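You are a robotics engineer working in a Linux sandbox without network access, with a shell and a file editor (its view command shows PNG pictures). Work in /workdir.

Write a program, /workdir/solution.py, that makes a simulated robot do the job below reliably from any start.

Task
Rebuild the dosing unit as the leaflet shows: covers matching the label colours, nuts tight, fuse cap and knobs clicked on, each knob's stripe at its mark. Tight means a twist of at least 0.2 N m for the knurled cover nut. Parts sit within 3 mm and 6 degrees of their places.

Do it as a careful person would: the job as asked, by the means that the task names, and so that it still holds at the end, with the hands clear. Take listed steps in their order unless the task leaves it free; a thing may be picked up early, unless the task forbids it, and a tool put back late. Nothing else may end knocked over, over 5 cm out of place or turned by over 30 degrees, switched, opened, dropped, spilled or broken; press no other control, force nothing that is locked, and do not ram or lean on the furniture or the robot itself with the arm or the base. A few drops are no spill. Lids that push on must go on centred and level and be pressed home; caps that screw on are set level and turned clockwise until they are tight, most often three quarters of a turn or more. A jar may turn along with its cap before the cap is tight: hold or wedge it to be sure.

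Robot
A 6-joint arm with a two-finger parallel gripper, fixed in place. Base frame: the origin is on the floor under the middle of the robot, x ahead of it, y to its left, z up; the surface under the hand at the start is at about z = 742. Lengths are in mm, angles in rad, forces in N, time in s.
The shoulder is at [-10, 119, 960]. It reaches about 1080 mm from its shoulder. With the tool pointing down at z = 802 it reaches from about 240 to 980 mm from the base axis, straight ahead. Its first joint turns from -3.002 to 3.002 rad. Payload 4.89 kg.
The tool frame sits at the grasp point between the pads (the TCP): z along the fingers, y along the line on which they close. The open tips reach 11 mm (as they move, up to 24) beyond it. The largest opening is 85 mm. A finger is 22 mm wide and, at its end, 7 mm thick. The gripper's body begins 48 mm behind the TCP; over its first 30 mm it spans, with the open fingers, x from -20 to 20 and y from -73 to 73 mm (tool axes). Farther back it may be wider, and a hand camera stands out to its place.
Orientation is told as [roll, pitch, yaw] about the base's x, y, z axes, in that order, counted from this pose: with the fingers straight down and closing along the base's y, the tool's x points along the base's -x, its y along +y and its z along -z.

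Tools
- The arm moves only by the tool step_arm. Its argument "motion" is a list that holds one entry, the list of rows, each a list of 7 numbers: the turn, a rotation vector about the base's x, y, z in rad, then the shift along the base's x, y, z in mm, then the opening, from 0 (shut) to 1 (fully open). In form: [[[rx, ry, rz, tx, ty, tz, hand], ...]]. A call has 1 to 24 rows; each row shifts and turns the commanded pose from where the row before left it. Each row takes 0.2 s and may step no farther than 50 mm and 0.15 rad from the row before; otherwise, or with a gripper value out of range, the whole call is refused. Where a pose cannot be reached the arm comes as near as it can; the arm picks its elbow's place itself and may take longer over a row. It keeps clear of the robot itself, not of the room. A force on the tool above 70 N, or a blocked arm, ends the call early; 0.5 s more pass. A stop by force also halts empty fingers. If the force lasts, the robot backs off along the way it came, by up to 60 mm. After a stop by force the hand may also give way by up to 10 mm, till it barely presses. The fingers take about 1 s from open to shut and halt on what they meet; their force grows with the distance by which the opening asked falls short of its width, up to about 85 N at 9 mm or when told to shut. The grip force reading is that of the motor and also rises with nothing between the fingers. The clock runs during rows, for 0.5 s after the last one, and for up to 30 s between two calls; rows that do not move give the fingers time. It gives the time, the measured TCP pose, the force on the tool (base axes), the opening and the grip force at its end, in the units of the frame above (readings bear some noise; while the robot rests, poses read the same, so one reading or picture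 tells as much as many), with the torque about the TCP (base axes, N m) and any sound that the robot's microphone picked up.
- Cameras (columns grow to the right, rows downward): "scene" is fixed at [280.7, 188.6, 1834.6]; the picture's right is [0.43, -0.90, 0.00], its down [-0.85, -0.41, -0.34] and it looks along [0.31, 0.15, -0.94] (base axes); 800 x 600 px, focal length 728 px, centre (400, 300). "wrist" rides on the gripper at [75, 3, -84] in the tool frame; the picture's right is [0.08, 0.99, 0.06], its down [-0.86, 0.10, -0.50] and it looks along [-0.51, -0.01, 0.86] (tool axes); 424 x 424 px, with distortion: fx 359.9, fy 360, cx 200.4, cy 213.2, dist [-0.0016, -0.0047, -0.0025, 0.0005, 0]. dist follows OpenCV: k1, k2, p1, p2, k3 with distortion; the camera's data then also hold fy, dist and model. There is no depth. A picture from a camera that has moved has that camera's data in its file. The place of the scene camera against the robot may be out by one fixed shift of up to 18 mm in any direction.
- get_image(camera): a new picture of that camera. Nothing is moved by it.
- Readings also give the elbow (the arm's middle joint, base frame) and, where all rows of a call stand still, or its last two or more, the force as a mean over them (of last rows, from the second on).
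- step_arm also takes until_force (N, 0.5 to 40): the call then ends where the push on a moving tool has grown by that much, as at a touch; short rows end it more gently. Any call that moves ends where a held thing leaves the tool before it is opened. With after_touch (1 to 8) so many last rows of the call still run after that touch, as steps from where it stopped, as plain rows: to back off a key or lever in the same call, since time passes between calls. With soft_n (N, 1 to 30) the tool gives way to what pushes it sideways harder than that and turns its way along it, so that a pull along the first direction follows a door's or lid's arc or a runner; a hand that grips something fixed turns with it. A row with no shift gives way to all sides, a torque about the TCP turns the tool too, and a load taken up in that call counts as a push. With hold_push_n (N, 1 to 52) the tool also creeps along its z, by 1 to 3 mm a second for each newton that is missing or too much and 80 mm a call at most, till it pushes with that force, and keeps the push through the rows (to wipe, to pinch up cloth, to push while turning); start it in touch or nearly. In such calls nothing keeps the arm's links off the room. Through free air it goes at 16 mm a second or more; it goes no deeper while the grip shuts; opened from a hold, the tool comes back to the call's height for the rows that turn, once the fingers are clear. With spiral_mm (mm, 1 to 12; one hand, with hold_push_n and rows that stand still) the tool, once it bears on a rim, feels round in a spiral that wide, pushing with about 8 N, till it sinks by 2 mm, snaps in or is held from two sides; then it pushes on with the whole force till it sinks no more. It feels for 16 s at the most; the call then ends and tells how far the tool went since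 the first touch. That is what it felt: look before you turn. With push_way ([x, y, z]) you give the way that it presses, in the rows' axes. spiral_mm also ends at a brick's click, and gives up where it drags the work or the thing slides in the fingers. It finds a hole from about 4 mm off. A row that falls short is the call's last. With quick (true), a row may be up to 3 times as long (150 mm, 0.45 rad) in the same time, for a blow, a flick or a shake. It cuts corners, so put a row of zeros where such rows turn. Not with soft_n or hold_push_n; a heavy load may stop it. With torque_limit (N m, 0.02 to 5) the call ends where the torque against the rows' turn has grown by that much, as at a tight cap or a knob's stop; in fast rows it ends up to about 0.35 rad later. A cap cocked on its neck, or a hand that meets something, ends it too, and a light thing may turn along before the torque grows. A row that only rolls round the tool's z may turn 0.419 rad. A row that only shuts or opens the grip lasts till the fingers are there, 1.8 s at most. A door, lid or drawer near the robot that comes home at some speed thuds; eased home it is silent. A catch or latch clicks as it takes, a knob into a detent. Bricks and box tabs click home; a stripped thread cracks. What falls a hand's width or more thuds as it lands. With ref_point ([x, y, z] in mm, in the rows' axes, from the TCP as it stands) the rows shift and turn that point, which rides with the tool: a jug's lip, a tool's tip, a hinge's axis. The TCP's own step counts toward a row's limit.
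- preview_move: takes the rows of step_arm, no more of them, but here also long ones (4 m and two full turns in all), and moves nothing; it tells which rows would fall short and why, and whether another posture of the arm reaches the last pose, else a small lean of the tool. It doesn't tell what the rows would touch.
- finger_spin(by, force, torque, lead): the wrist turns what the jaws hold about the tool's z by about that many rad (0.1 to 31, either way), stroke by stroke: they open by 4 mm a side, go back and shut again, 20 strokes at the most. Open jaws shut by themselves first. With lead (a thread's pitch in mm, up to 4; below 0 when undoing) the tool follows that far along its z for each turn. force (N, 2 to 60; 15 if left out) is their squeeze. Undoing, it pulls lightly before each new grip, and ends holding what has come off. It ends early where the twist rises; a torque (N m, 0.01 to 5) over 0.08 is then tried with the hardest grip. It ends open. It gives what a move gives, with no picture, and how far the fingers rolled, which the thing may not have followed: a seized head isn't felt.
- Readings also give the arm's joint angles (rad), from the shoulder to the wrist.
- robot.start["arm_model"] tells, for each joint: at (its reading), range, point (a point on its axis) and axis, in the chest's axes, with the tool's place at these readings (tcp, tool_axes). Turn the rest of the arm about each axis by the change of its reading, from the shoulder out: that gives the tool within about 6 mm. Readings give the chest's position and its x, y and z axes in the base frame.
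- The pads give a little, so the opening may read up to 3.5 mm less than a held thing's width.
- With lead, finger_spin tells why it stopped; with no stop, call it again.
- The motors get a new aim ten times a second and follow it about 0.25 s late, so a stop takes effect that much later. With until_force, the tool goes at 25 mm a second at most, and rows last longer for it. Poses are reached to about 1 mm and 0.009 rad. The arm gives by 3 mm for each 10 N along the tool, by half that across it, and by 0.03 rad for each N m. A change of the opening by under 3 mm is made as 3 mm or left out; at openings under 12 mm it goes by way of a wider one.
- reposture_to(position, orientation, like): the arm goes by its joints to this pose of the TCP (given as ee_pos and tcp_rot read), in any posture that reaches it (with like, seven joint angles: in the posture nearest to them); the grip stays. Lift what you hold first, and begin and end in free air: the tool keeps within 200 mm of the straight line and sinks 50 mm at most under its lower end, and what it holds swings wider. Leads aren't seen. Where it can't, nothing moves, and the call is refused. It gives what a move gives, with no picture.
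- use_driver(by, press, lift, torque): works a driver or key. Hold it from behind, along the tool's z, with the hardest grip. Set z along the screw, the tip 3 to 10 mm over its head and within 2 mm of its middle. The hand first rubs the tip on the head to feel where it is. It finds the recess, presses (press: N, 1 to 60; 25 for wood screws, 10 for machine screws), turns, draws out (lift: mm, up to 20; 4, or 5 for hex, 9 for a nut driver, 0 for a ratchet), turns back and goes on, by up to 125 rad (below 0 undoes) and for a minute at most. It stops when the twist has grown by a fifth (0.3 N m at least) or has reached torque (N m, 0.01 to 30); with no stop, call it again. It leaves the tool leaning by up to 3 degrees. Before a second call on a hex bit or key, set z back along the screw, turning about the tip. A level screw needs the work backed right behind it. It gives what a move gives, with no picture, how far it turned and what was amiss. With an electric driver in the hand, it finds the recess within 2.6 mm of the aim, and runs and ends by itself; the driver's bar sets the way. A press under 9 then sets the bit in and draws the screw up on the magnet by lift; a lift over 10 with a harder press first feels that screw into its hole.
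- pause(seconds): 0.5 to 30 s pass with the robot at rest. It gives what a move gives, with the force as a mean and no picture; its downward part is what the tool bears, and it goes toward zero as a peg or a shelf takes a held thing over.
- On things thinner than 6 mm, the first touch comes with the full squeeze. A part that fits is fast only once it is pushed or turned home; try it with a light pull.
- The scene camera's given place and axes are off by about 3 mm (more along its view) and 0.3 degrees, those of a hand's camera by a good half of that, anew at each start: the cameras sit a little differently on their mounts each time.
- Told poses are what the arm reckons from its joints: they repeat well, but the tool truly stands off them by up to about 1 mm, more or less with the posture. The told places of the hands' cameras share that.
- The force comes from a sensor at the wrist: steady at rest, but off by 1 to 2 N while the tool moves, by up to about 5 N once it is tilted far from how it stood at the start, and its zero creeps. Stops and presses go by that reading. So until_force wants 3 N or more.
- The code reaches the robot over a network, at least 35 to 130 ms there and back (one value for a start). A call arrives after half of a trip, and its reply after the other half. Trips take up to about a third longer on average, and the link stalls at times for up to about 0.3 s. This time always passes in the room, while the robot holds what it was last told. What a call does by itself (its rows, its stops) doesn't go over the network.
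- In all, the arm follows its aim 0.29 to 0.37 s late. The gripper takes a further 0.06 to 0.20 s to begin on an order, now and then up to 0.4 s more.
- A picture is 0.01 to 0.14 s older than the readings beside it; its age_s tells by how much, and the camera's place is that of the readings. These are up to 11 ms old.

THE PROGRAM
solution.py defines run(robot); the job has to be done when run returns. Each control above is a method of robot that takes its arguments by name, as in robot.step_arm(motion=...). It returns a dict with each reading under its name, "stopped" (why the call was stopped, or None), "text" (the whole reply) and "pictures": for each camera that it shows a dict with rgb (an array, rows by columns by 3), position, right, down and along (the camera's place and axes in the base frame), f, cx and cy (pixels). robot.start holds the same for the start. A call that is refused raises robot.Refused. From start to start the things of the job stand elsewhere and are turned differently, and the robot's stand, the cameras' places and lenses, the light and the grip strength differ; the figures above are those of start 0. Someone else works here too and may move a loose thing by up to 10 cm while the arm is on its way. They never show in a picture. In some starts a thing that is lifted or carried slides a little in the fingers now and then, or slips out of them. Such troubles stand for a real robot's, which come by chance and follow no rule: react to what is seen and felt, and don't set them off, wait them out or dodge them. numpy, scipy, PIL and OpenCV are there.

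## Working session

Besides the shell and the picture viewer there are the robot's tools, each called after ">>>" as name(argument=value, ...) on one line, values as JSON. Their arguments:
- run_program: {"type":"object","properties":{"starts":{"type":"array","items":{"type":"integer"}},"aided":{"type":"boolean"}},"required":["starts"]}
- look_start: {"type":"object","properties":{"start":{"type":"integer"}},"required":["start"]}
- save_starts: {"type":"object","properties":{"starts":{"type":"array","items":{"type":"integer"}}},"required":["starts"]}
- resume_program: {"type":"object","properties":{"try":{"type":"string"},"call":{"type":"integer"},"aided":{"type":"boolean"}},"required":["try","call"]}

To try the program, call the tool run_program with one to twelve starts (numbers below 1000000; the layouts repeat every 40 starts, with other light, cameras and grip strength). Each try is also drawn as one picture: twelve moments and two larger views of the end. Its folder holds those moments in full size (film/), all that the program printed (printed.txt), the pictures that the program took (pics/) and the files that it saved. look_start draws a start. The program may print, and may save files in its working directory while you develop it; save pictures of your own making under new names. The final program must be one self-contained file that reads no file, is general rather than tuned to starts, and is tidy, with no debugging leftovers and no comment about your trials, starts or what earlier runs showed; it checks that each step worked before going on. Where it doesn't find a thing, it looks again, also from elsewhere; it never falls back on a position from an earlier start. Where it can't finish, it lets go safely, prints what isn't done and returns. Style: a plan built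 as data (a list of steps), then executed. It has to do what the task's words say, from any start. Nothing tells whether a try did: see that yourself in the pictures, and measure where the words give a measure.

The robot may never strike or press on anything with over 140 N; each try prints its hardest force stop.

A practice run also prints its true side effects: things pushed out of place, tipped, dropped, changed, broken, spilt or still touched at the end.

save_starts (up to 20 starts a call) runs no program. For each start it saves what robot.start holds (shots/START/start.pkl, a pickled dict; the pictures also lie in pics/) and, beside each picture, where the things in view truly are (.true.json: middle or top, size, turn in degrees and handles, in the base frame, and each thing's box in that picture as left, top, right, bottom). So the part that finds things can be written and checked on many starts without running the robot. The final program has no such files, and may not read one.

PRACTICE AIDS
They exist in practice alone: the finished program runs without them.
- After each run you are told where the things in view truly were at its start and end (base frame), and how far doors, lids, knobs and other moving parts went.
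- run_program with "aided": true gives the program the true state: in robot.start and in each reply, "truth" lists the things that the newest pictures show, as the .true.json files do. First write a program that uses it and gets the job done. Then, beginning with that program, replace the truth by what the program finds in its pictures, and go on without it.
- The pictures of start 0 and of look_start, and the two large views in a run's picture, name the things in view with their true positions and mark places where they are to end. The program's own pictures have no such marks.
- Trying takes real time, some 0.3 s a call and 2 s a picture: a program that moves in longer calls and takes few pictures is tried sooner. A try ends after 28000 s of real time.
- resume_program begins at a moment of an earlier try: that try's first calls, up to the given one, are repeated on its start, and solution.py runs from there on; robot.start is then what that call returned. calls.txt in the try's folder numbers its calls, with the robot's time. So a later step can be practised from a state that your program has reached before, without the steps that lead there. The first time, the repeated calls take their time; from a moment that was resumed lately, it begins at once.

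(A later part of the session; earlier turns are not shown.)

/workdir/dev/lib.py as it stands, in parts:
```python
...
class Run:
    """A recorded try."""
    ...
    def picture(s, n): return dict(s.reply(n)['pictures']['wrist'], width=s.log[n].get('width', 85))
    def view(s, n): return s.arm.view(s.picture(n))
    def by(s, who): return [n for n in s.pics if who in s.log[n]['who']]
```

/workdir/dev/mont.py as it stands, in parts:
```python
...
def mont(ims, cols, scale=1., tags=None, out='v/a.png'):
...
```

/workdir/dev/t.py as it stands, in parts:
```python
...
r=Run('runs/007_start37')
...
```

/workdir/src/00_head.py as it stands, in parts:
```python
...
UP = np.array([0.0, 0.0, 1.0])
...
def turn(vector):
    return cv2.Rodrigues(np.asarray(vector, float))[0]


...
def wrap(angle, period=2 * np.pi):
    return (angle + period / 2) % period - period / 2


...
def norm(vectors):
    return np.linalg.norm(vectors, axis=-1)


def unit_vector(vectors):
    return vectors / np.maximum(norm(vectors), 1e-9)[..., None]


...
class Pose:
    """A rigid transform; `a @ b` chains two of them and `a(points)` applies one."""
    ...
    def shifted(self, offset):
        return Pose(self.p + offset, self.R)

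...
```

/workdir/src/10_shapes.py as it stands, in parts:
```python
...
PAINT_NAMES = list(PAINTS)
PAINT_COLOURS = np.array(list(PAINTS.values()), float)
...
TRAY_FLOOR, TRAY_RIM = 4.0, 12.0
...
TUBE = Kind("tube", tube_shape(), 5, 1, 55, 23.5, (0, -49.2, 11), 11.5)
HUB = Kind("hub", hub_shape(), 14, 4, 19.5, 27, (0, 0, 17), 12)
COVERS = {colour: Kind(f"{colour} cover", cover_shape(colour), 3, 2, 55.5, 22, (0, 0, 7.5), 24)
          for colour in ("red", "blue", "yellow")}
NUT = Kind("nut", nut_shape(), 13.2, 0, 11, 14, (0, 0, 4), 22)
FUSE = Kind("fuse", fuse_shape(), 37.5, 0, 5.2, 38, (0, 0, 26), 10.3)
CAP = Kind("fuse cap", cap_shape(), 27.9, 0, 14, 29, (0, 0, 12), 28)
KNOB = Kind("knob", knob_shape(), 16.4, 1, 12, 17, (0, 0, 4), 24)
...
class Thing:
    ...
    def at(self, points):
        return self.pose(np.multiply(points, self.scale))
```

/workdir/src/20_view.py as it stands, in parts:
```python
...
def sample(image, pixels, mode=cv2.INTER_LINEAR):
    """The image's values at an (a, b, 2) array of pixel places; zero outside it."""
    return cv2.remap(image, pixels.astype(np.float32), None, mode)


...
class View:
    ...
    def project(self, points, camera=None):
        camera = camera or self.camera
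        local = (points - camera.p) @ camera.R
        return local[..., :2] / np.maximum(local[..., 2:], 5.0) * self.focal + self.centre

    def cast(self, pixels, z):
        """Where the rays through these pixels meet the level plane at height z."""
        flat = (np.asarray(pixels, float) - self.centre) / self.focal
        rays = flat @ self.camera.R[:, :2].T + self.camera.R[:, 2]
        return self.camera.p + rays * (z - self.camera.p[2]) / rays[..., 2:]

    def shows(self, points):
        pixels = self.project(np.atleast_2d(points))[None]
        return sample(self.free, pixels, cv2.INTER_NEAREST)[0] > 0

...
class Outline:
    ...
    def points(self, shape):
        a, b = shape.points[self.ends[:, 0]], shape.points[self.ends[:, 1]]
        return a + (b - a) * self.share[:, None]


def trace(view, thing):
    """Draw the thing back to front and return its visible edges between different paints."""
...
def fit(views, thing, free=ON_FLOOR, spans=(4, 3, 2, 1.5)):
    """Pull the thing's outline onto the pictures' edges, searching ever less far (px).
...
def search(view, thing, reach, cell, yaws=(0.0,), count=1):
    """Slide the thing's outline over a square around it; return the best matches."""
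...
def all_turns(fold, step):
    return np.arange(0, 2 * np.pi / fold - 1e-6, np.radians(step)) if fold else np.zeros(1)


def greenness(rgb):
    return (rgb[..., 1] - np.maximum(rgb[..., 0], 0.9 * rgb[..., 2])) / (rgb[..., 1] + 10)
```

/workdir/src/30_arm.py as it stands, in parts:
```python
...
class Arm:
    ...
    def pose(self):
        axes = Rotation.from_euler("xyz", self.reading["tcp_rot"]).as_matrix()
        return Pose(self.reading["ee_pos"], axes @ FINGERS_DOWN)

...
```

```bash
cd /workdir && cat src/30_arm.py src/40_cell.py dev/wrap.py dev/e3.py dev/lib.py dev/mont.py; ls runs/007_start37 runs/007_start37/pics
```

```text
# ----------------------------------------------------------------------------------- arm

FULLY_OPEN = 85.0


class Setback(Exception):
    """An attempt at a step did not work out."""


def tool_pose(position, yaw, lean=(0, 0, 0)):
    return Pose(position, turn(lean) @ yawed(yaw) @ FINGERS_DOWN)


def yaw_and_lean(tool):
    axis = np.cross(-UP, tool.R[:, 2])
    lean = unit_vector(axis) * np.arctan2(norm(axis), -tool.R[2, 2])
    return bearing(-(turn(-lean) @ tool.R)[:, 0]), lean


class Arm:
    """Absolute moves on top of step_arm, the arm's reach, and the hand camera."""

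    def __init__(self, robot):
        self.robot, self.reading = robot, robot.start
        self.aim, self.opening = self.pose, min(self.width, FULLY_OPEN)
        self.told_mount = self.pose.inverse() @ camera_pose(robot.start["pictures"]["wrist"])
        self.mount = self.told_mount
        model = robot.start["arm_model"]
        joints, axes = np.array(model["point"]), np.array(model["axis"])
        self.origin = joints[0] + robot.start["chest position"]
        self.length = sum(norm(np.cross(joints[i + 1] - joints[i], axes[1])) for i in (2, 3))
        self.side_offset = (joints[5] - joints[0]) @ axes[1]
        self.wrist_link = abs((joints[6] - joints[5]) @ axes[5])
        self.hand_length = (model["tcp"] - joints[5]) @ axes[6]
        self.roll_limit = model["range"][6][1] - 0.06

    @property
    def pose(self):
        axes = Rotation.from_euler("xyz", self.reading["tcp_rot"]).as_matrix()
        return Pose(self.reading["ee_pos"], axes @ FINGERS_DOWN)

    @property
    def width(self):
        return self.reading["width"]

    @property
    def force(self):
        return np.array(self.reading.get("mean force", self.reading["contact_force"]))

    def azimuth(self, point):
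        """The first joint's angle that brings the wrist over this point."""
        offset = (point - self.origin)[:2]
        return bearing(offset) - np.arcsin(min(self.side_offset / norm(offset), 1.0))

    def posture(self, tool):
        """The arm's spare length (mm) and the last joint's angle at this pose."""
        wrist = tool([0, 0, -self.hand_length])
        across = heading(self.azimuth(wrist) + np.pi / 2)
        link = unit_vector(np.cross(tool.R[:, 2], across))
        stretch = norm(wrist - self.origin - self.side_offset * across - self.wrist_link * link)
        return self.length - stretch, np.arctan2(link @ tool.R[:, 1], -link @ tool.R[:, 0])

    def reaches(self, *tools):
        return all(5 < spare < 0.75 * self.length and abs(roll) < self.roll_limit
                   for spare, roll in map(self.posture, tools))

    def within_reach(self, tool):
        """The pose, drawn in towards the robot as far as needed."""
        inward = -heading(bearing(tool.p - self.origin))
        for _ in range(120):
            if self.posture(tool)[0] > 8:
                break
            tool = tool.shifted(4 * inward)
        return tool

    def between(self, start, goal, pace):
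        """One pose for each row from start to goal, never rolling past the last joint's stop."""
        turns = []
        for tool in (start, goal):
            yaw, lean = yaw_and_lean(tool)
            unwound = self.azimuth(tool([0, 0, -self.hand_length])) - self.posture(tool)[1]
            turns.append(np.r_[unwound + wrap(yaw - unwound), lean])
        change = turns[1] - turns[0]
        angle = abs(change[0]) + norm(change[1:])
        count = int(max(norm(goal.p - start.p) / pace, angle / 0.14)) + 1
        return [tool_pose(start.p + (goal.p - start.p) * k, turns[0][0] + change[0] * k,
                          turns[0][1:] + change[1:] * k) for k in np.arange(1, count + 1) / count]

    def move(self, *goals, pace=45.0, opening=None, rest=0, **options):
        """Go through the poses at `pace` mm a row. Returns False if the move was cut short."""
        if opening is not None:
            self.opening = float(np.clip(opening, 0, FULLY_OPEN))
        path = [self.aim]
        for goal in goals:
            path += self.between(path[-1], goal, pace)
        path += [path[-1]] * rest
        for first in range(0, len(path) - 1, 24):
            leg = path[first:first + 25]
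            rows = [np.r_[turn_vector(b.R @ a.R.T), b.p - a.p, self.opening / FULLY_OPEN]
                    .round(6).tolist() for a, b in zip(leg, leg[1:])]
            self.reading = self.robot.step_arm(motion=[rows], **options)
            cut_short = bool(self.reading["stopped"]) or "out of reach" in self.reading["text"]
            self.aim = leg[-1]
            if cut_short or "hold_push_n" in options:
                self.aim = self.pose
            if cut_short:
                return False
        return True

    def travel(self, *goals, **options):
        """A move through free air."""
        if not self.move(*goals, **options):
            raise Setback(f"the arm was stopped: {self.reading['stopped'] or 'out of reach'}")

    def grip(self, opening):
        self.move(opening=opening, rest=1)

    def picture(self):
        picture = self.robot.get_image(camera="wrist")["pictures"]["wrist"]
        return dict(picture, width=self.width)

    def view(self, picture=None):
        picture = picture or self.picture()
        tool = camera_pose(picture) @ self.told_mount.inverse()
        return View(picture, tool @ self.mount, tool, picture["width"])

    def vantage(self, target, distance, yaw=None, pitch=0.0):
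        """A tool pose that shows the target a little above the picture's middle."""
        yaw = bearing(target - self.origin) if yaw is None else yaw
        tool = tool_pose((0, 0, 0), yaw, pitch * heading(yaw + np.pi / 2))
        sighted = (tool @ self.mount)([0, -0.08 * distance, distance])
        return self.within_reach(tool.shifted(target - sighted))
# ----------------------------------------------------------------------- what stands where

TABLE_GUESS = 742.0


class Bench:
    def __init__(self, robot, arm):
        self.robot, self.arm = robot, arm
        self.table = TABLE_GUESS
        self.unit = None
        x, y = np.meshgrid(np.arange(-100, 1200, 10.0), np.arange(-1100, 1100, 10.0))
        self.cells = np.dstack([x, y, np.full(x.shape, self.table)])
        self.green = np.zeros(x.shape, bool)
        self.note_green(self.scene_view(robot.start))

    def scene_view(self, reply=None):
        picture = (reply or self.robot.get_image(camera="scene"))["pictures"]["scene"]
        return View(picture, camera_pose(picture))

    def note_green(self, view):
        green = greenness(sample(view.rgb, view.project(self.cells))) > 0.25
        self.green |= ndimage.binary_opening(green, np.ones((3, 3)))

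    def look(self, target, distance, yaw=None, pitch=0.0):
        goal = self.arm.vantage(target, distance, yaw, pitch)
        self.arm.travel(goal, opening=FULLY_OPEN, rest=2)
        return self.arm.picture()

    def spot_unit(self, view):
        middle = view.cast(view.centre - [0, 30], self.table + DECK_HEIGHT)
        matches = [match for scale in (0.95, 1.02) for match in search(
            view, Thing(UNIT, Pose(middle), scale, "deck"), 200, 3.5, all_turns(1, 5), 2)]
        free = freedom((8, 8, 6), (0, 0, 0.1), 0.04)
        return best_of(fit([view], match, free, (8, 6, 4, 3, 2, 1.5))[0] for match in matches)

    def find_unit(self):
        trays = self.cells[self.green]
        target = (trays.min(0) + trays.max(0)) / 2 + UP * DECK_HEIGHT
        picture = self.look(target, 400)
        self.unit = self.spot_unit(self.arm.view(picture))
        print("unit", self.unit.score, self.unit.pose.p, self.unit.scale)
        self.calibrate()

    def calibrate(self):
        """Fit the unit and the hand camera's mount together, from all around the unit."""
        arm, middle = self.arm, self.unit.pose.p
        ahead = arm.azimuth(middle)
        pictures = [self.look(middle, distance, ahead + roll, pitch) for distance, roll, pitch in (
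            (250, -2.4, 0.0), (240, -1.2, -0.3), (240, 0.0, 0.0), (230, 1.2, 0.45),
            (250, 2.4, 0.0))]
        for spans in ((16, 14, 12, 10, 8, 6, 4, 3), (4, 3, 2), (2, 1.5, 1.5)):
            views = [arm.view(picture) for picture in pictures]
            self.unit, correction = fit(views, self.unit,
                                        freedom((8, 8, 8), (0, 0, 0.1), 0.04, 1.0), spans)
            arm.mount = arm.mount @ correction
            print("calib", self.unit.score, self.unit.pose.p, self.unit.scale, correction.p, turn_vector(correction.R))
        self.table = self.unit.pose.p[2] - DECK_HEIGHT * self.unit.scale
        self.cells[..., 2] = self.table

    def sweep(self):
        seen = np.zeros_like(self.green)
        radius = norm((self.cells - self.arm.origin)[..., :2])
        for margin, limit in ((20, 1200), (220, 700)):
            while True:
                wanted = ndimage.distance_transform_edt(~self.green) * 10 <= margin
                wanted &= ~seen & (radius > 200) & (radius < limit)
                gain = ndimage.gaussian_filter(wanted.astype(float), 9)
                if gain.max() < 0.05:
                    break
                best = np.unravel_index(np.argmax(gain), gain.shape)
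                target = self.cells[best]
                target = target + heading(bearing(target - self.arm.origin)) * max(400 - radius[best], 0)
                view = self.arm.view(self.look(target, 330))
                self.note_green(view)
                seen |= ((sample(view.free, view.project(self.cells), cv2.INTER_NEAREST) > 0)
                         & (norm(self.cells - target) < 210)) | (norm(self.cells - self.cells[best]) < 80)
                yield view
import pickle as _pk, time as _tm, traceback as _tb
np.set_printoptions(precision=2, suppress=True, linewidth=200)
_KNOWN = {'time_s','ee_pos','tcp_rot','contact_force','moment','width','grasp_force','stopped','text','pictures','joint angles','elbow','chest position','chest axes','truth','arm_model',"joints allow a turn about the tool's z of",'mean force'}
class _Rec:
    def __init__(s, r): s.r = r; s.start = r.start; s.Refused = r.Refused; s.n = 0; s.log = [dict(n=0, call='start', kw={}, reply=s.slim(r.start))]
    def slim(s, r):
        d = {k: v for k, v in r.items() if k != 'pictures'}
        d['pictures'] = {c: {k: v for k, v in p.items() if k != 'rgb'} for c, p in (r.get('pictures') or {}).items()}
        return d
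    def __getattr__(s, name):
        def call(**kw):
            r = getattr(s.r, name)(**kw); s.n += 1
            who = [f.name for f in _tb.extract_stack()[:-1] if f.name not in ('move', 'travel', 'run', '_run', '<module>', 'picture', 'view', '<listcomp>', '<genexpr>')][-2:]
            s.log.append(dict(n=s.n, call=name, kw=kw, who=who, reply=s.slim(r)))
            if 'ee_pos' in r:
                print(f"  #{s.n} {'/'.join(who)} {name if name != 'step_arm' else len(kw['motion'][0])} { {k: v for k, v in kw.items() if k != 'motion'} or ''} t{r['time_s']} {r['ee_pos']} {r['tcp_rot']} F{r['contact_force']} Mz{r['moment'][2]} w{r['width']}/{r['grasp_force']}", {k: str(v).replace("the force on the tool changed by as much as was asked; the commanded pose now lies on the row's line, as far along as the tool got", 'TOUCH') for k, v in r.items() if k not in _KNOWN} or '')
            else: print(f"  #{s.n} {'/'.join(who)} {name}")
            return r
        return call
_run = run
def run(robot):
    rec = _Rec(robot); t0 = _tm.time()
    try: _run(rec)
    finally:
        _pk.dump(dict(log=rec.log, notes=NOTES), open('log.pkl', 'wb')); print('real', round(_tm.time() - t0), 'cpu', round(_tm.process_time()))
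        print('\n' * 1 + ' ' * 2600)
NOTES = []
def run(robot):
    arm = Arm(robot); b = Bench(robot, arm); b.find_unit()
    NOTES.append(('calib', arm.mount.p, arm.mount.R, b.unit.pose.p, b.unit.pose.R, b.unit.scale))
    for v in b.sweep(): pass
import glob, pickle, sys, json
for f in sorted(glob.glob('/workdir/src/*.py')): exec(compile(open(f).read(), f, 'exec'))
sys.path.insert(0, '/workdir/dev')
from mont import mont
np.set_printoptions(precision=2, suppress=True, linewidth=170)
def shot_view(s, fix=Pose()):
    if 'dist' not in s['pic']: return View(s['pic'], camera_pose(s['pic']))
    tool = Pose(s['ee'], Rotation.from_euler('xyz', s['rot']).as_matrix() @ FINGERS_DOWN)
    return View(s['pic'], camera_pose(s['pic']) @ fix, tool, s['width'])
def overlay(view, items, z=2, crop=None):
    im = cv2.resize(np.clip(view.rgb, 0, 255).astype(np.uint8), None, fx=z, fy=z, interpolation=cv2.INTER_CUBIC)
    fr = cv2.resize(view.free, None, fx=z, fy=z, interpolation=cv2.INTER_NEAREST)
    im[cv2.morphologyEx(fr, cv2.MORPH_GRADIENT, np.ones((2, 2), np.uint8)) > 0] = (0, 255, 255)
    for t in items:
        o = trace(view, t)
        for p in (view.project(t.at(o.points(t.shape))) + .5) * z - .5:
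            cv2.circle(im, tuple(np.round(p * 16).astype(int)), 12, (255, 0, 255), -1, cv2.LINE_AA, 4)
    if crop:
        c = (view.project(items[0].at(items[0].shape.points.mean(0))) * z).astype(int); r = int(crop * z)
        im = np.pad(im, ((r, r), (r, r), (0, 0))); c = np.clip(c, 0, view.free.shape[0] * z)
        im = im[int(c[1]):int(c[1]) + 2 * r, int(c[0]):int(c[0]) + 2 * r]
    return im
def fit_dims(views, make, dims, poses, scale, free_pose, cam=False, ground='unknown', spans=(6, 4, 3, 2, 2, 1.5, 1.5), fixed=()):
    """poses: list of (pose, [view idx])"""
    from scipy.optimize import least_squares
    keys = [k for k in dims if k not in fixed]; x = np.r_[[dims[k] for k in keys], np.zeros(6 + 6 * len(poses))]; x0 = x.copy(); n = len(keys)
    sig = np.r_[np.full(n, 3.), np.array([3, 3, 3, .005, .005, .005]) * (1 if cam else 1e-4), np.concatenate([np.maximum(f, 1e-6) for f in free_pose])]
    def unpack(x): return make(**{**dims, **dict(zip(keys, x[:n]))}), Pose().nudged(x[n:n + 6]), [p.nudged(x[n + 6 + 6 * i:n + 12 + 6 * i]) for i, (p, _) in enumerate(poses)]
    base = [v.camera for v in views]
    for span in spans:
        sh, fix, ps = unpack(x); D = []
        for i, (_, idx) in enumerate(poses):
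            for j in idx:
                v = views[j]; v.camera = base[j] @ fix
                o = trace(v, Thing(UNIT, ps[i], scale, ground, shape=sh)); pl = v.project(ps[i](o.points(sh) * scale))
                off, st = find_edges(v, o, pl, span)
                D.append((i, j, o, pl + o.normals * off[:, None], np.sqrt(np.clip(st / 15, 0, 1) * o.lengths / 4)))
        def res(y):
            x = x0 + y * sig; sh, fix, ps = unpack(x)
            return np.concatenate([w * ((views[j].project(ps[i](o.points(sh) * scale), base[j] @ fix) - t) * o.normals).sum(1) for i, j, o, t, w in D] + [y * .5])
        r = least_squares(res, (x - x0) / sig, loss='cauchy', f_scale=span / 4, diff_step=None, max_nfev=8); x = x0 + r.x * sig
    sh, fix, ps = unpack(x)
    for v, b in zip(views, base): v.camera = b @ fix
    print('rms', np.sqrt(np.mean(r.fun ** 2)), {k: round(float(v), 2) for k, v in zip(keys, x)}, 'fix', x[n:n + 6] * [1, 1, 1, 1e3, 1e3, 1e3], [(p.p, np.degrees(p.yaw).round(2)) for p in ps])
    return sh, fix, ps
class Run:
    """A recorded try."""
    def __init__(s, d):
        s.dir = d; D = pickle.load(open(d + '/log.pkl', 'rb')); s.log, s.notes = D['log'], D['notes']
        s.start = s.reply(0); s.arm = Arm(s); s.pics = []; w = 85
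        for e in s.log:
            w = e['reply'].get('width', w)
            if e['n'] and 'wrist' in e['reply']['pictures']: s.pics.append(e['n']); e['width'] = w
        for n in s.notes:
            if n[0] == 'calib':
                s.arm.mount = Pose(n[1], n[2]); s.unit = Thing(UNIT, Pose(n[3], n[4]), n[5], 'deck'); s.scale = n[5]; s.table = n[3][2] - 60 * n[5]
        s.truth = s.start.get('truth')
    def reply(s, n):
        r = dict(s.log[n]['reply']); r['pictures'] = {c: dict(p, rgb=cv2.imread(f'{s.dir}/pics/{n:03d}_{c}.png')[..., ::-1]) for c, p in r['pictures'].items()}
        return r
    def picture(s, n): return dict(s.reply(n)['pictures']['wrist'], width=s.log[n].get('width', 85))
    def view(s, n): return s.arm.view(s.picture(n))
    def by(s, who): return [n for n in s.pics if who in s.log[n]['who']]
import sys, pickle, cv2, numpy as np
def mont(ims, cols, scale=1., tags=None, out='v/a.png'):
    L = []
    for i, m in enumerate(ims):
        m = cv2.resize(np.ascontiguousarray(m), None, fx=scale, fy=scale, interpolation=cv2.INTER_CUBIC if scale > 1 else cv2.INTER_AREA)
        if tags: cv2.putText(m, str(tags[i]), (4, 16), 0, .55, (255, 0, 255), 1, cv2.LINE_AA)
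        L.append(m)
    h = max(m.shape[0] for m in L); w = max(m.shape[1] for m in L)
    L = [np.pad(m, ((0, h - m.shape[0]), (0, w - m.shape[1]), (0, 0))) for m in L]
    while len(L) % cols: L.append(np.zeros_like(L[0]))
    cv2.imwrite(out, np.vstack([np.hstack(L[r:r + cols]) for r in range(0, len(L), cols)])[..., ::-1])
if __name__ == '__main__':
    S = pickle.load(open(sys.argv[1] + '/shots.pkl', 'rb'))
    idx = eval(sys.argv[2]); cols = int(sys.argv[3]); sc = float(sys.argv[4])
    crop = eval(sys.argv[6]) if len(sys.argv) > 6 else (0, 0, 2000, 2000)
    mont([S[i]['pic']['rgb'][crop[1]:crop[3], crop[0]:crop[2]] for i in idx], cols, sc, [f"{i} {S[i]['tag']}" for i in idx], sys.argv[5] if len(sys.argv) > 5 else 'v/a.png')
runs/007_start37:
calls.txt
film
film.png
log.pkl
pics
printed.txt
solution.py

runs/007_start37/pics:
000_scene.json
000_scene.png
000_wrist.json
000_wrist.png
002_wrist.json
002_wrist.png
005_wrist.json
005_wrist.png
007_wrist.json
007_wrist.png
010_wrist.json
010_wrist.png
012_wrist.json
012_wrist.png
015_wrist.json
015_wrist.png
018_wrist.json
018_wrist.png
020_wrist.json
020_wrist.png
023_wrist.json
023_wrist.png
025_wrist.json
025_wrist.png
028_wrist.json
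028_wrist.png
030_wrist.json
030_wrist.png
033_wrist.json
033_wrist.png
035_wrist.json
035_wrist.png
038_wrist.json
038_wrist.png
040_wrist.json
040_wrist.png
043_wrist.json
043_wrist.png
045_wrist.json
045_wrist.png
048_wrist.json
048_wrist.png
050_wrist.json
050_wrist.png
```

```bash
cd /workdir && head -30 runs/007_start37/calls.txt | cut -c1-200; head -40 runs/007_start37/printed.txt | cut -c1-200; cat runs/007_start37/pics/002_wrist.json | head -c 900; cat dev/t.py
```

```text
1 3.3 s step_arm
2 3.4 s get_image
3 10.3 s step_arm
4 10.4 s get_image
5 13.8 s step_arm
6 13.8 s get_image
7 17.2 s step_arm
8 17.3 s get_image
9 20.9 s step_arm
10 20.9 s get_image
11 24.5 s step_arm
12 24.6 s get_image
13 30.6 s step_arm
14 30.7 s get_image
15 34.6 s step_arm
16 34.7 s get_image
17 36.7 s step_arm
18 36.8 s get_image
19 40.3 s step_arm
20 40.4 s get_image
21 44.6 s step_arm
22 44.7 s get_image
23 48.1 s step_arm
24 48.2 s get_image
25 51.1 s step_arm
26 51.2 s get_image
27 54.6 s step_arm
28 54.7 s get_image
29 57.2 s step_arm
30 57.4 s get_image
  #1 find_unit/look 13  t3.3 [507.5, 351.5, 1087.7] [-0.002, 0.004, 0.648] F[0.0, 0.4, 0.0] Mz-0.01 w85.2/0.0 
  #2 find_unit/look get_image
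unit 0.8752827982992041 [483.59 347.7  802.34] 0.956705189151181
  #3 calibrate/look 21  t10.3 [499.5, 367.9, 950.9] [0.0, 0.0, -1.96] F[-0.2, -0.1, 0.0] Mz0.0 w85.2/0.0 
  #4 calibrate/look get_image
  #5 calibrate/look 13  t13.8 [444.8, 395.4, 930.1] [0.001, -0.302, -0.766] F[0.1, 0.2, -0.2] Mz0.01 w85.2/0.0 
  #6 calibrate/look get_image
  #7 calibrate/look 13  t17.2 [462.4, 345.8, 941.9] [-0.004, 0.0, 0.436] F[-0.1, 0.4, -0.6] Mz0.01 w85.2/0.1 
  #8 calibrate/look get_image
  #9 calibrate/look 14  t20.9 [474.3, 389.2, 927.7] [0.0, 0.45, 1.637] F[-0.8, 0.2, -0.3] Mz0.06 w85.2/0.0 
  #10 calibrate/look get_image
  #11 calibrate/look 14  t24.5 [505.5, 334.1, 951.5] [0.003, -0.002, 2.836] F[0.1, 0.4, -0.6] Mz-0.01 w85.2/0.2 
  #12 calibrate/look get_image
calib 0.8238717172380672 [484.39 346.36 803.84] 0.9478189243442495 [-1.76 -0.48  2.07] [-0.  0. -0.]
calib 0.8334933168178917 [484.39 346.36 803.86] 0.9463839058993088 [-0.07  0.03  0.34] [ 0.  0. -0.]
calib 0.8335115983424577 [484.39 346.36 803.89] 0.945860629202572 [-0.08  0.08  0.1 ] [ 0.  0. -0.]
  #13 sweep/look 22  t30.6 [583.1, 55.5, 971.5] [0.0, -0.002, 0.084] F[-0.1, 0.4, -0.1] Mz-0.01 w85.2/0.1 
  #14 sweep/look get_image
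  #15 sweep/look 16  t34.6 [500.6, 669.1, 971.3] [0.003, 0.002, 0.971] F[-0.3, -0.1, -0.5] Mz-0.02 w85.2/0.1 
  #16 sweep/look get_image
  #17 sweep/look 6  t36.7 [365.1, 575.0, 971.6] [0.002, -0.002, 1.065] F[0.4, -0.1, -0.5] Mz0.02 w85.2/0.1 
  #18 sweep/look get_image
  #19 sweep/look 14  t40.3 [433.0, 45.1, 971.9] [0.004, -0.003, 0.093] F[0.4, 0.5, 0.1] Mz0.0 w85.2/0.1 
  #20 sweep/look get_image
  #21 sweep/look 17  t44.6 [656.2, 646.7, 971.3] [-0.004, 0.002, 0.813] F[0.3, 0.1, -0.2] Mz0.0 w85.2/0.1 
  #22 sweep/look get_image
  #23 sweep/look 13  t48.1 [753.7, 166.3, 971.5] [-0.003, -0.002, 0.224] F[-0.4, 0.5, -0.1] Mz-0.01 w85.2/0.1 
  #24 sweep/look get_image
  #25 sweep/look 11  t51.1 [401.9, 310.1, 971.3] [-0.004, 0.002, 0.712] F[0.5, 0.6, -0.5] Mz0.02 w85.2/0.2 
  #26 sweep/look get_image
  #27 sweep/look 13  t54.6 [471.5, -167.3, 971.7] [0.003, -0.003, -0.413] F[0.2, 0.5, -0.4] Mz-0.01 w85.2/0.1 
  #28 sweep/look get_image
  #29 sweep/look 9  t57.2 [384.4, 114.9, 971.5] [0.002, -0.004, 0.307] F[0.1, -0.3, -0.2] Mz0.01 w85.2/0.1 
  #30 sweep/look get_image
  #31 sweep/look 11  t60.3 [212.7, 460.7, 971.7] [0.003, 0.0, 1.23] F[0.0, -0.3, 0.2] Mz-0.02 w85.2/0.0 
  #32 sweep/look get_image
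  #33 sweep/look 16  t64.4 [386.1, -105.7, 971.6] [0.0, 0.002, -0.347] F[0.2, 0.3, -0.2] Mz-0.02 w85.2/0.1 
  #34 sweep/look get_image
  #35 sweep/look 12  t67.7 [584.9, 283.2, 971.9] [0.002, -0.002, 0.473] F[0.1, 0.5, -0.4] Mz0.0 w85.2/0.0 
  #36 sweep/look get_image
{"position": [450.0, 301.8, 1170.0], "right": [-0.6161, 0.7874, -0.0211], "down": [0.6887, 0.5516, 0.4705], "along": [0.3821, 0.2754, -0.8822], "f": 411.2, "cx": 199.3, "cy": 214.9, "fy": 411.0, "dist": [0.0327, 0.0047, -0.0004, 0.0, 0], "model": "radial", "age_s": 0.123}from lib import *
r=Run('runs/007_start37')
ns=r.by('sweep')
mont([overlay(r.view(n),[r.unit],1) for n in ns],5,.75,ns)
```

```bash
cd /workdir && python3 - <<'E'
import re
s=open('dev/wrap.py').read()
s=s.replace("d['pictures'] = {c: {k: v for k, v in p.items() if k != 'rgb'} for c, p in (r.get('pictures') or {}).items()}",
"d['pictures'] = {c: {k: v for k, v in p.items() if k != 'rgb'} for c, p in (r.get('pictures') or {}).items()}")
s=open('dev/lib.py').read()
s=s.replace("""        r = dict(s.log[n]['reply']); r['pictures'] = {c: dict(p, rgb=cv2.imread(f'{s.dir}/pics/{n:03d}_{c}.png')[..., ::-1]) for c, p in r['pictures'].items()}
        return r""","""        r = dict(s.log[n]['reply']); out = {}
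        for c, p in r['pictures'].items():
            k = sum(c in e['reply']['pictures'] for e in s.log[:n]); f = sorted(glob.glob(f'{s.dir}/pics/*_{c}.png'), key=lambda f: int(f.split('/')[-1].split('_')[0]))[k]
            assert norm(np.array(json.load(open(f[:-3] + 'json'))['position']) - p['position']) < .2, (n, f)
            out[c] = dict(p, rgb=cv2.imread(f)[..., ::-1])
        r['pictures'] = out
        return r""")
open('dev/lib.py','w').write(s)
E
cd /workdir && PYTHONPATH=dev python3 dev/t.py; ls runs/006_start0/pics/*.png | wc -l; grep -c get_image runs/006_start0/calls.txt
```

```text
56
54Traceback (most recent call last):
  File "/workdir/dev/t.py", line 1, in <module>
    from lib import *
  File "/workdir/dev/lib.py", line 2, in <module>
    for f in sorted(glob.glob('/workdir/src/*.py')): exec(compile(open(f).read(), f, 'exec'))
                                                     ~~~~^^^^^^^^^^^^^^^^^^^^^^^^^^^^^^^^^^^^
  File "/workdir/src/00_head.py", line 9, in <module>
    import cv2
ModuleNotFoundError: No module named 'cv2'
```

View /workdir/v/a.png

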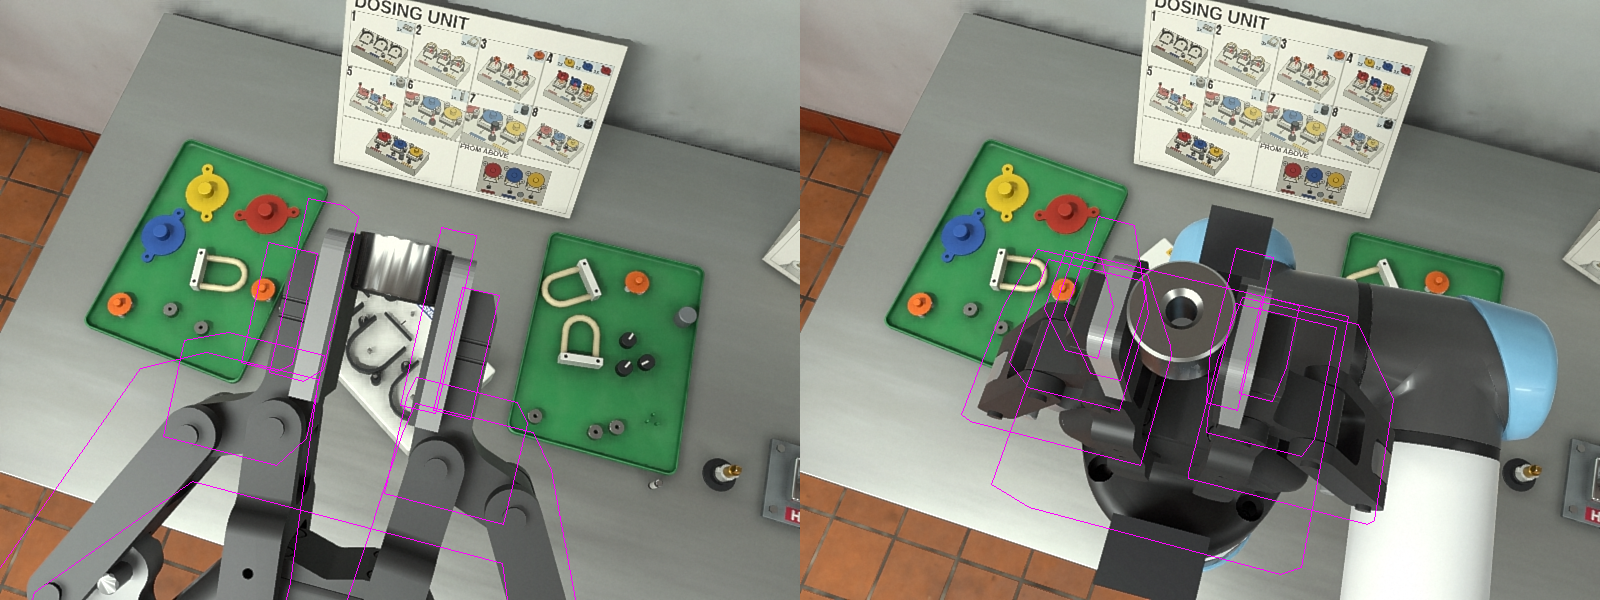

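```bash
cd /workdir && python3 dev/t.py && echo ok
```

```text
ok
```

View /workdir/v/a.png

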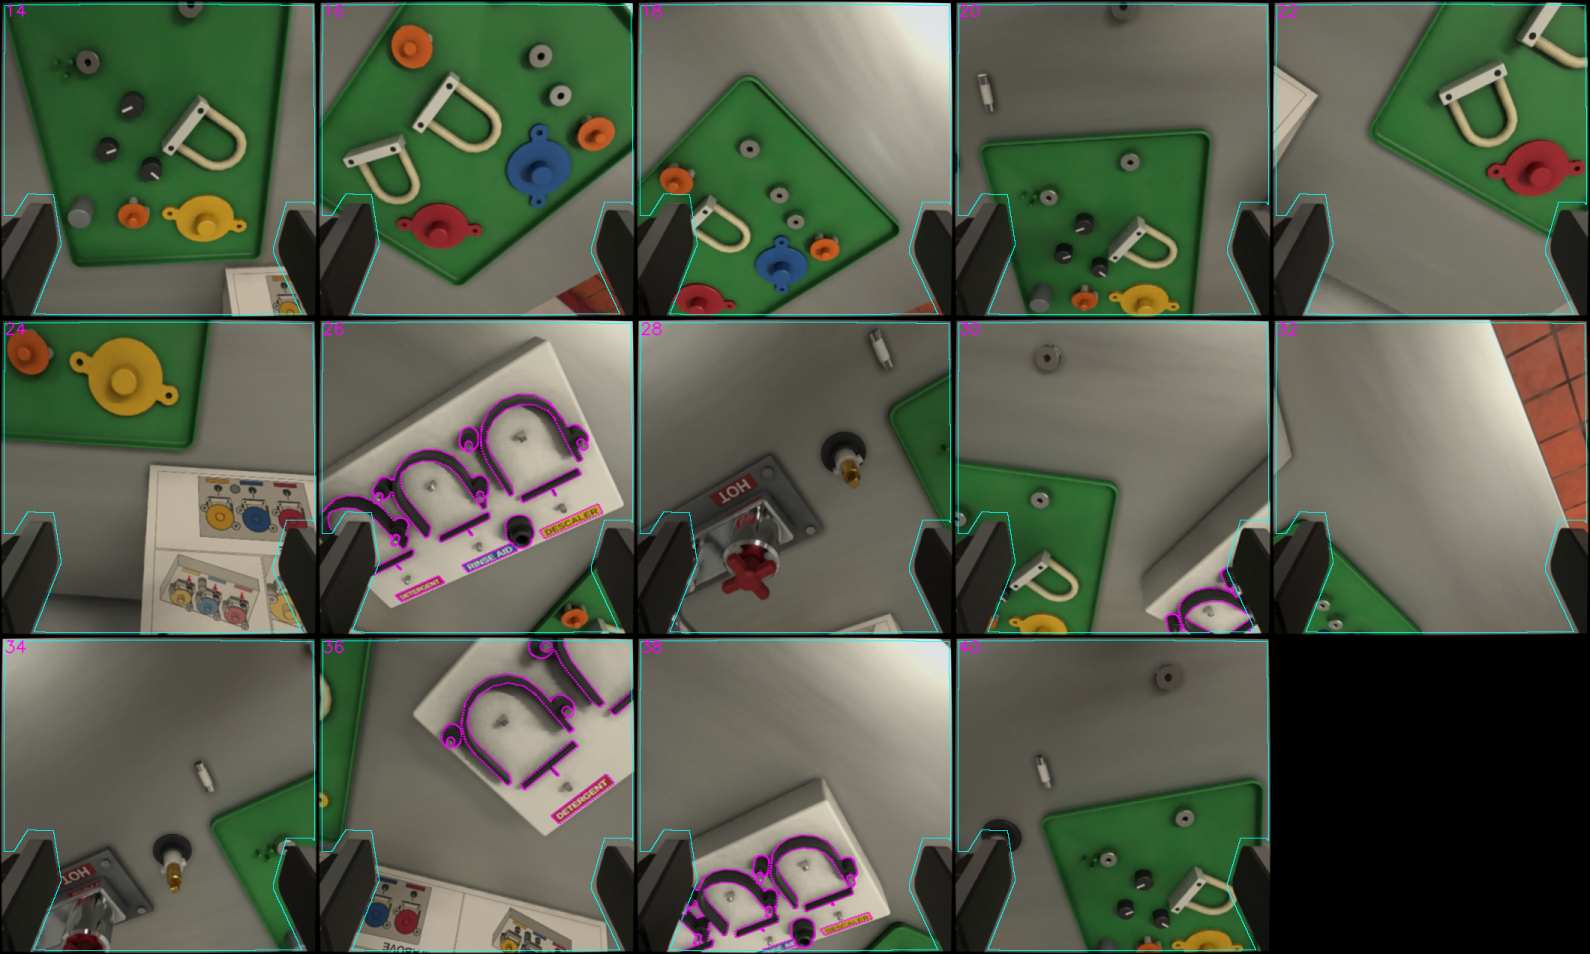

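```bash
cd /workdir && cat > dev/t.py <<'E'
from lib import *
r=Run('runs/007_start37')
T={}
for e in r.log:
    for t in e['reply'].get('truth') or []: T[t['name']]=t
for k,t in T.items(): print(str(t)[:230])
E
python3 dev/t.py
```

```text
{'name': 'white dosing unit', 'centre': [485.0, 348.0, 790.0], 'size': [284.0, 171.0, 87.0], 'yaw': 164.0, 'tilt': 0, 'foot_top_z': [746.0, 833.0]}
{'name': 'cream squeeze tube', 'centre': [637.0, 114.0, 760.0], 'size': [63.0, 82.0, 24.0], 'yaw': -28.0, 'tilt': 0, 'foot_top_z': [748.0, 773.0]}
{'name': 'orange roller hub', 'centre': [738.0, 41.0, 763.0], 'size': [37.0, 37.0, 26.0], 'yaw': -82.0, 'tilt': 0, 'foot_top_z': [750.0, 775.0]}
{'name': 'red pump cover', 'centre': [635.0, 791.0, 761.0], 'size': [92.0, 68.0, 21.0], 'yaw': 171.0, 'tilt': 0, 'foot_top_z': [750.0, 771.0]}
{'name': 'blue pump cover', 'centre': [495.0, 783.0, 761.0], 'size': [92.0, 68.0, 21.0], 'yaw': 92.0, 'tilt': 0, 'foot_top_z': [750.0, 771.0]}
{'name': 'yellow pump cover', 'centre': [741.0, 127.0, 760.0], 'size': [92.0, 68.0, 21.0], 'yaw': 114.0, 'tilt': 0, 'foot_top_z': [750.0, 771.0]}
{'name': 'ceramic fuse', 'centre': [457.0, -80.0, 751.0], 'size': [10.0, 10.0, 36.0], 'yaw': 99.0, 'tilt': 90, 'foot_top_z': [745.0, 757.0]}
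{'name': 'knurled cover nut', 'centre': [512.0, 71.0, 757.0], 'size': [19.0, 19.0, 13.0], 'yaw': -178.0, 'tilt': 0, 'foot_top_z': [750.0, 763.0]}
{'name': 'black speed knob', 'centre': [675.0, 56.0, 758.0], 'size': [23.0, 23.0, 16.0], 'yaw': -37.0, 'tilt': 0, 'foot_top_z': [750.0, 766.0]}
```

```bash
cd /workdir && cat > src/25_detect.py <<'E'
# ------------------------------------------------------------------------ telling things apart

def greenness(rgb):
    return (rgb[..., 1] - np.maximum(rgb[..., 0], 0.9 * rgb[..., 2])) / (rgb[..., 1] + 10)


def tint(rgb):
    """Index of the paint whose hue and saturation lie nearest; all greys count as white."""
    choices = np.array([PAINT_NAMES.index(name) for name in
                        ("white", "tray", "orange", "red", "blue", "yellow")])
    likeness = unit_vector(np.add(rgb, 8.0)) @ unit_vector(PAINT_COLOURS[choices] + 8).T
    return choices[np.argmax(likeness, axis=-1)]


def beside_edges(view, thing):
    """The thing's outline, with the colours just inside and just outside of it."""
    outline = trace(view, thing)
    if len(outline.share) < 8:
        return None
    places = view.project(thing.at(outline.points(thing.shape)))
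    return outline, *sample(view.rgb, np.stack([places + k * outline.normals for k in (-2, 3)]))


def on_tray(view, thing):
    sides = beside_edges(view, replace(thing, ground="unknown"))
    return bool(sides) and np.mean(greenness(sides[2][sides[0].outer == 0]) > 0.2) > 0.5


def colour_score(view, thing):
    """Share of the outline along which the thing has the tint that it should have."""
    sides = beside_edges(view, thing)
    if not sides:
        return 0.0
    outline, inside, _ = sides
    weights = outline.lengths * ~np.isin(outline.inner, [PAINT_NAMES.index(name) for name in
                                                         ("chrome", "face", "hole")])
    return weights @ (tint(inside) == tint(PAINT_COLOURS[outline.inner])) / (weights.sum() + 1e-6)


def in_view(view, thing):
    return view.shows(thing.at(thing.shape.points)).mean()
E
python3 - <<'E'
s=open('/workdir/src/20_view.py').read()
s=s[:s.index('\n\n\ndef greenness')]+'\n'
open('/workdir/src/20_view.py','w').write(s)
s=open('/workdir/dev/lib.py').read()
s+='''NAMES = {'cream squeeze tube': TUBE, 'orange roller hub': HUB, 'red pump cover': COVERS['red'], 'blue pump cover': COVERS['blue'], 'yellow pump cover': COVERS['yellow'], 'ceramic fuse': FUSE, 'knurled cover nut': NUT, 'black speed knob': KNOB}
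def kind_of(name): return NAMES.get(name) or (CAP if 'fuse cap' in name else None)
def all_truth(r, upto=10**9):
    T = []
    for e in r.log[:upto]:
        for t in e['reply'].get('truth') or []:
            if kind_of(t['name']) and not any(norm(np.subtract(t['centre'], u['centre'])) < 5 for u in T): T.append(t)
    return T
'''
open('/workdir/dev/lib.py','w').write(s)
E
cat > dev/t.py <<'E'
from lib import *
import time
def detect(view, table, s):
    out=[]
    mid = view.cast(view.centre+[0,20], table+TRAY_FLOOR/2); reach=0.65*norm(view.camera.p-mid)
    for kind,R,lift,fold in [(k,np.eye(3),0,k.fold) for k in (TUBE,HUB,COVERS['red'],NUT,FUSE,CAP,KNOB)]+[(FUSE,turn([np.pi/2,0,0]),5.15,2)]:
        big=kind.radius>30
        k2 = kind if not lift else replace(kind,level=19)
        for m in search(view, Thing(k2,Pose(mid+UP*lift*s,R),s), reach, 2.0 if big else 1.0, all_turns(fold, 8 if big else 22.5), 8):
            if m.score<0.3: continue
            tray=on_tray(view,m); c=m.at([0,0,k2.level]); c2=view.cast(view.project(c), c[2]+(2 if tray else -2))
            m=replace(m,pose=m.pose.shifted(c2-c),ground='tray' if tray else 'unknown')
            if kind is COVERS['red']: m=max((replace(m,kind=k,shape=k.shape) for k in COVERS.values()),key=lambda t:colour_score(view,t))
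            f=fit([view],m)[0]; out.append((f,m.score,colour_score(view,f),in_view(view,f)))
    return out
rows=[]
for st in (1,2,15,37):
    r=Run(f'runs/007_start{st}'); T=all_truth(r); print(st,len(T)); t0=time.time()
    for n in r.by('sweep'):
        v=r.view(n)
        for f,s0,c,iv in detect(v,r.table,r.scale):
            p=f.at([0,-11.5 if f.kind is TUBE else 0,f.kind.height/2])
            ok=any(kind_of(t['name']).name==f.kind.name and norm(p-t['centre'])<7 for t in T)
            rows.append((f.kind.name+('L' if f.pose.tilt>1 else ''),ok,st,n,s0,f.score,c,iv,f.ground,p))
    print(time.time()-t0)
pickle.dump(rows,open('v/rows.pkl','wb'))
for k in sorted({r[0] for r in rows}):
    R=[r for r in rows if r[0]==k and r[7]>.9]
    good=sorted([r for r in R if r[1]],key=lambda r:r[5]*r[6]); bad=sorted([r for r in R if not r[1]],key=lambda r:-r[5]*r[6])
    print(k,len(good),len(bad))
    for r in good[:3]+bad[:3]: print('  ',r[1:4],np.array(r[4:8]),r[8],r[9].round())
E
python3 dev/t.py
```

```text
1 15
18.380985260009766
2 15
30.832082748413086
15 15
27.05653715133667
37 15
28.999749183654785
blue cover 6 5
   (True, 37, 18) [0.84 0.66 1.   1.  ] tray [493. 784. 762.]
   (True, 1, 14) [0.86 0.71 1.   1.  ] tray [731. 782. 747.]
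   (True, 15, 16) [0.84 0.72 1.   1.  ] tray [901. 386. 751.]
   (False, 37, 24) [0.36 0.4  0.17 1.  ] unknown [850. 278. 758.]
   (False, 15, 24) [0.38 0.4  0.13 0.91] unknown [984.  42. 747.]
   (False, 2, 40) [0.38 0.23 0.1  1.  ] unknown [633. 249. 756.]
fuse 9 372
   (True, 2, 14) [0.65 0.36 0.58 1.  ] tray [628. -82. 767.]
   (True, 1, 16) [0.58 0.39 0.66 1.  ] tray [714.  14. 754.]
   (True, 1, 16) [0.84 0.76 1.   1.  ] tray [716.   9. 754.]
   (False, 2, 24) [0.57 0.65 1.   1.  ] unknown [1074.  257.  763.]
   (False, 15, 24) [0.88 0.63 1.   1.  ] unknown [941.  -7. 755.]
   (False, 1, 24) [0.77 0.59 1.   1.  ] unknown [ 678. -201.  750.]
fuse cap 0 353
   (False, 15, 14) [0.95 0.85 1.   1.  ] tray [ 775. -272.  755.]
   (False, 37, 14) [0.92 0.8  1.   1.  ] tray [738. -18. 765.]
   (False, 2, 28) [0.94 0.78 1.   1.  ] tray [ 815. -108.  763.]
fuseL 0 333
   (False, 15, 22) [0.88 0.8  1.   1.  ] tray [902. 544. 745.]
   (False, 15, 16) [0.89 0.74 1.   1.  ] tray [921. 497. 745.]
   (False, 37, 16) [0.84 0.73 1.   1.  ] tray [611. 697. 756.]
hub 28 303
   (True, 15, 22) [0.97 0.77 0.39 1.  ] tray [700. 547. 754.]
   (True, 2, 16) [0.96 0.56 0.79 1.  ] tray [554. 732. 762.]
   (True, 2, 26) [0.96 0.6  0.8  1.  ] tray [556. 732. 762.]
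   (False, 37, 16) [0.36 0.31 0.82 1.  ] unknown [520. 984. 760.]
   (False, 37, 24) [0.54 0.61 0.4  1.  ] unknown [1013.  340.  760.]
   (False, 15, 24) [0.51 0.64 0.34 1.  ] unknown [1137.   -4.  750.]
knob 10 353
   (True, 15, 18) [0.77 0.93 0.63 1.  ] tray [ 693. -157.  749.]
   (True, 15, 30) [0.75 0.9  0.67 1.  ] tray [ 693. -158.  749.]
   (True, 2, 14) [0.66 0.86 0.75 1.  ] tray [754.  -5. 757.]
   (False, 1, 16) [0.81 0.95 1.   1.  ] tray [741.  54. 744.]
   (False, 15, 14) [0.79 0.91 1.   1.  ] tray [ 631. -165.  749.]
   (False, 1, 16) [0.77 0.98 0.92 1.  ] tray [807.  17. 744.]
nut 41 310
   (True, 15, 22) [0.98 0.7  1.   1.  ] tray [711. 430. 747.]
   (True, 2, 42) [0.79 0.7  1.   0.96] unknown [538.  80. 752.]
   (True, 15, 16) [0.96 0.75 1.   1.  ] tray [710. 378. 747.]
   (False, 1, 18) [0.96 0.94 1.   1.  ] tray [662. 110. 743.]
   (False, 1, 18) [0.93 0.92 1.   1.  ] tray [693.  49. 743.]
   (False, 1, 16) [0.94 0.9  1.   1.  ] tray [695.  48. 743.]
red cover 8 73
   (True, 2, 22) [0.86 0.62 0.97 1.  ] tray [664. 731. 760.]
   (True, 37, 16) [0.82 0.65 1.   1.  ] tray [634. 792. 762.]
   (True, 37, 22) [0.84 0.7  1.   1.  ] tray [634. 791. 762.]
   (False, 2, 32) [0.37 0.3  0.5  1.  ] unknown [ 711. -397.  756.]
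   (False, 37, 28) [0.37 0.32 0.29 1.  ] unknown [ 643. -298.  758.]
   (False, 37, 36) [0.32 0.3  0.08 1.  ] unknown [612. 402. 758.]
tube 25 234
   (True, 1, 20) [0.85 0.82 1.   1.  ] tray [610. 777. 747.]
   (True, 1, 14) [0.88 0.86 1.   1.  ] tray [611. 776. 747.]
   (True, 15, 20) [0.86 0.87 1.   1.  ] tray [825. 427. 752.]
   (False, 37, 24) [0.48 0.48 0.98 1.  ] unknown [1004.  338.  758.]
   (False, 15, 24) [0.45 0.46 1.   1.  ] unknown [1129.   -2.  748.]
   (False, 1, 26) [0.65 0.44 1.   1.  ] unknown [656. 370. 743.]
yellow cover 9 24
   (True, 15, 20) [0.87 0.61 1.   1.  ] tray [802. 544. 751.]
   (True, 2, 22) [0.83 0.65 1.   1.  ] tray [666. 632. 760.]
   (True, 1, 18) [0.84 0.68 1.   0.97] tray [855. 195. 747.]
   (False, 15, 16) [0.32 0.26 0.38 1.  ] tray [824. 495. 751.]
   (False, 37, 26) [0.36 0.38 0.22 1.  ] unknown [434. 461. 758.]
   (False, 37, 38) [0.35 0.43 0.19 1.  ] unknown [452. 476. 758.]
```

```bash
cd /workdir && cat > dev/t2.py <<'E'
from lib import *
ims=[];tags=[]
for st in (1,2,15,37):
    r=Run(f'runs/007_start{st}'); T=all_truth(r)
    for t in T:
        if t['name']=='ceramic fuse' or (t['name'].endswith('nut') and t['foot_top_z'][0]<r.table+1.5):
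            k=0
            for n in r.by('sweep'):
                v=r.view(n); c=np.array(t['centre'])
                if v.shows(c)[0] and k<(5 if 'fuse' in t['name'] else 3):
                    k+=1
                    p=v.project(c).astype(int); im=np.pad(r.picture(n)['rgb'],((40,40),(40,40),(0,0)))[p[1]:p[1]+80,p[0]:p[0]+80]; ims.append(im); tags.append(f'{st}/{n}')
mont(ims,8,2.3,tags)
E
python3 dev/t2.py
```

```text
(no output)
```

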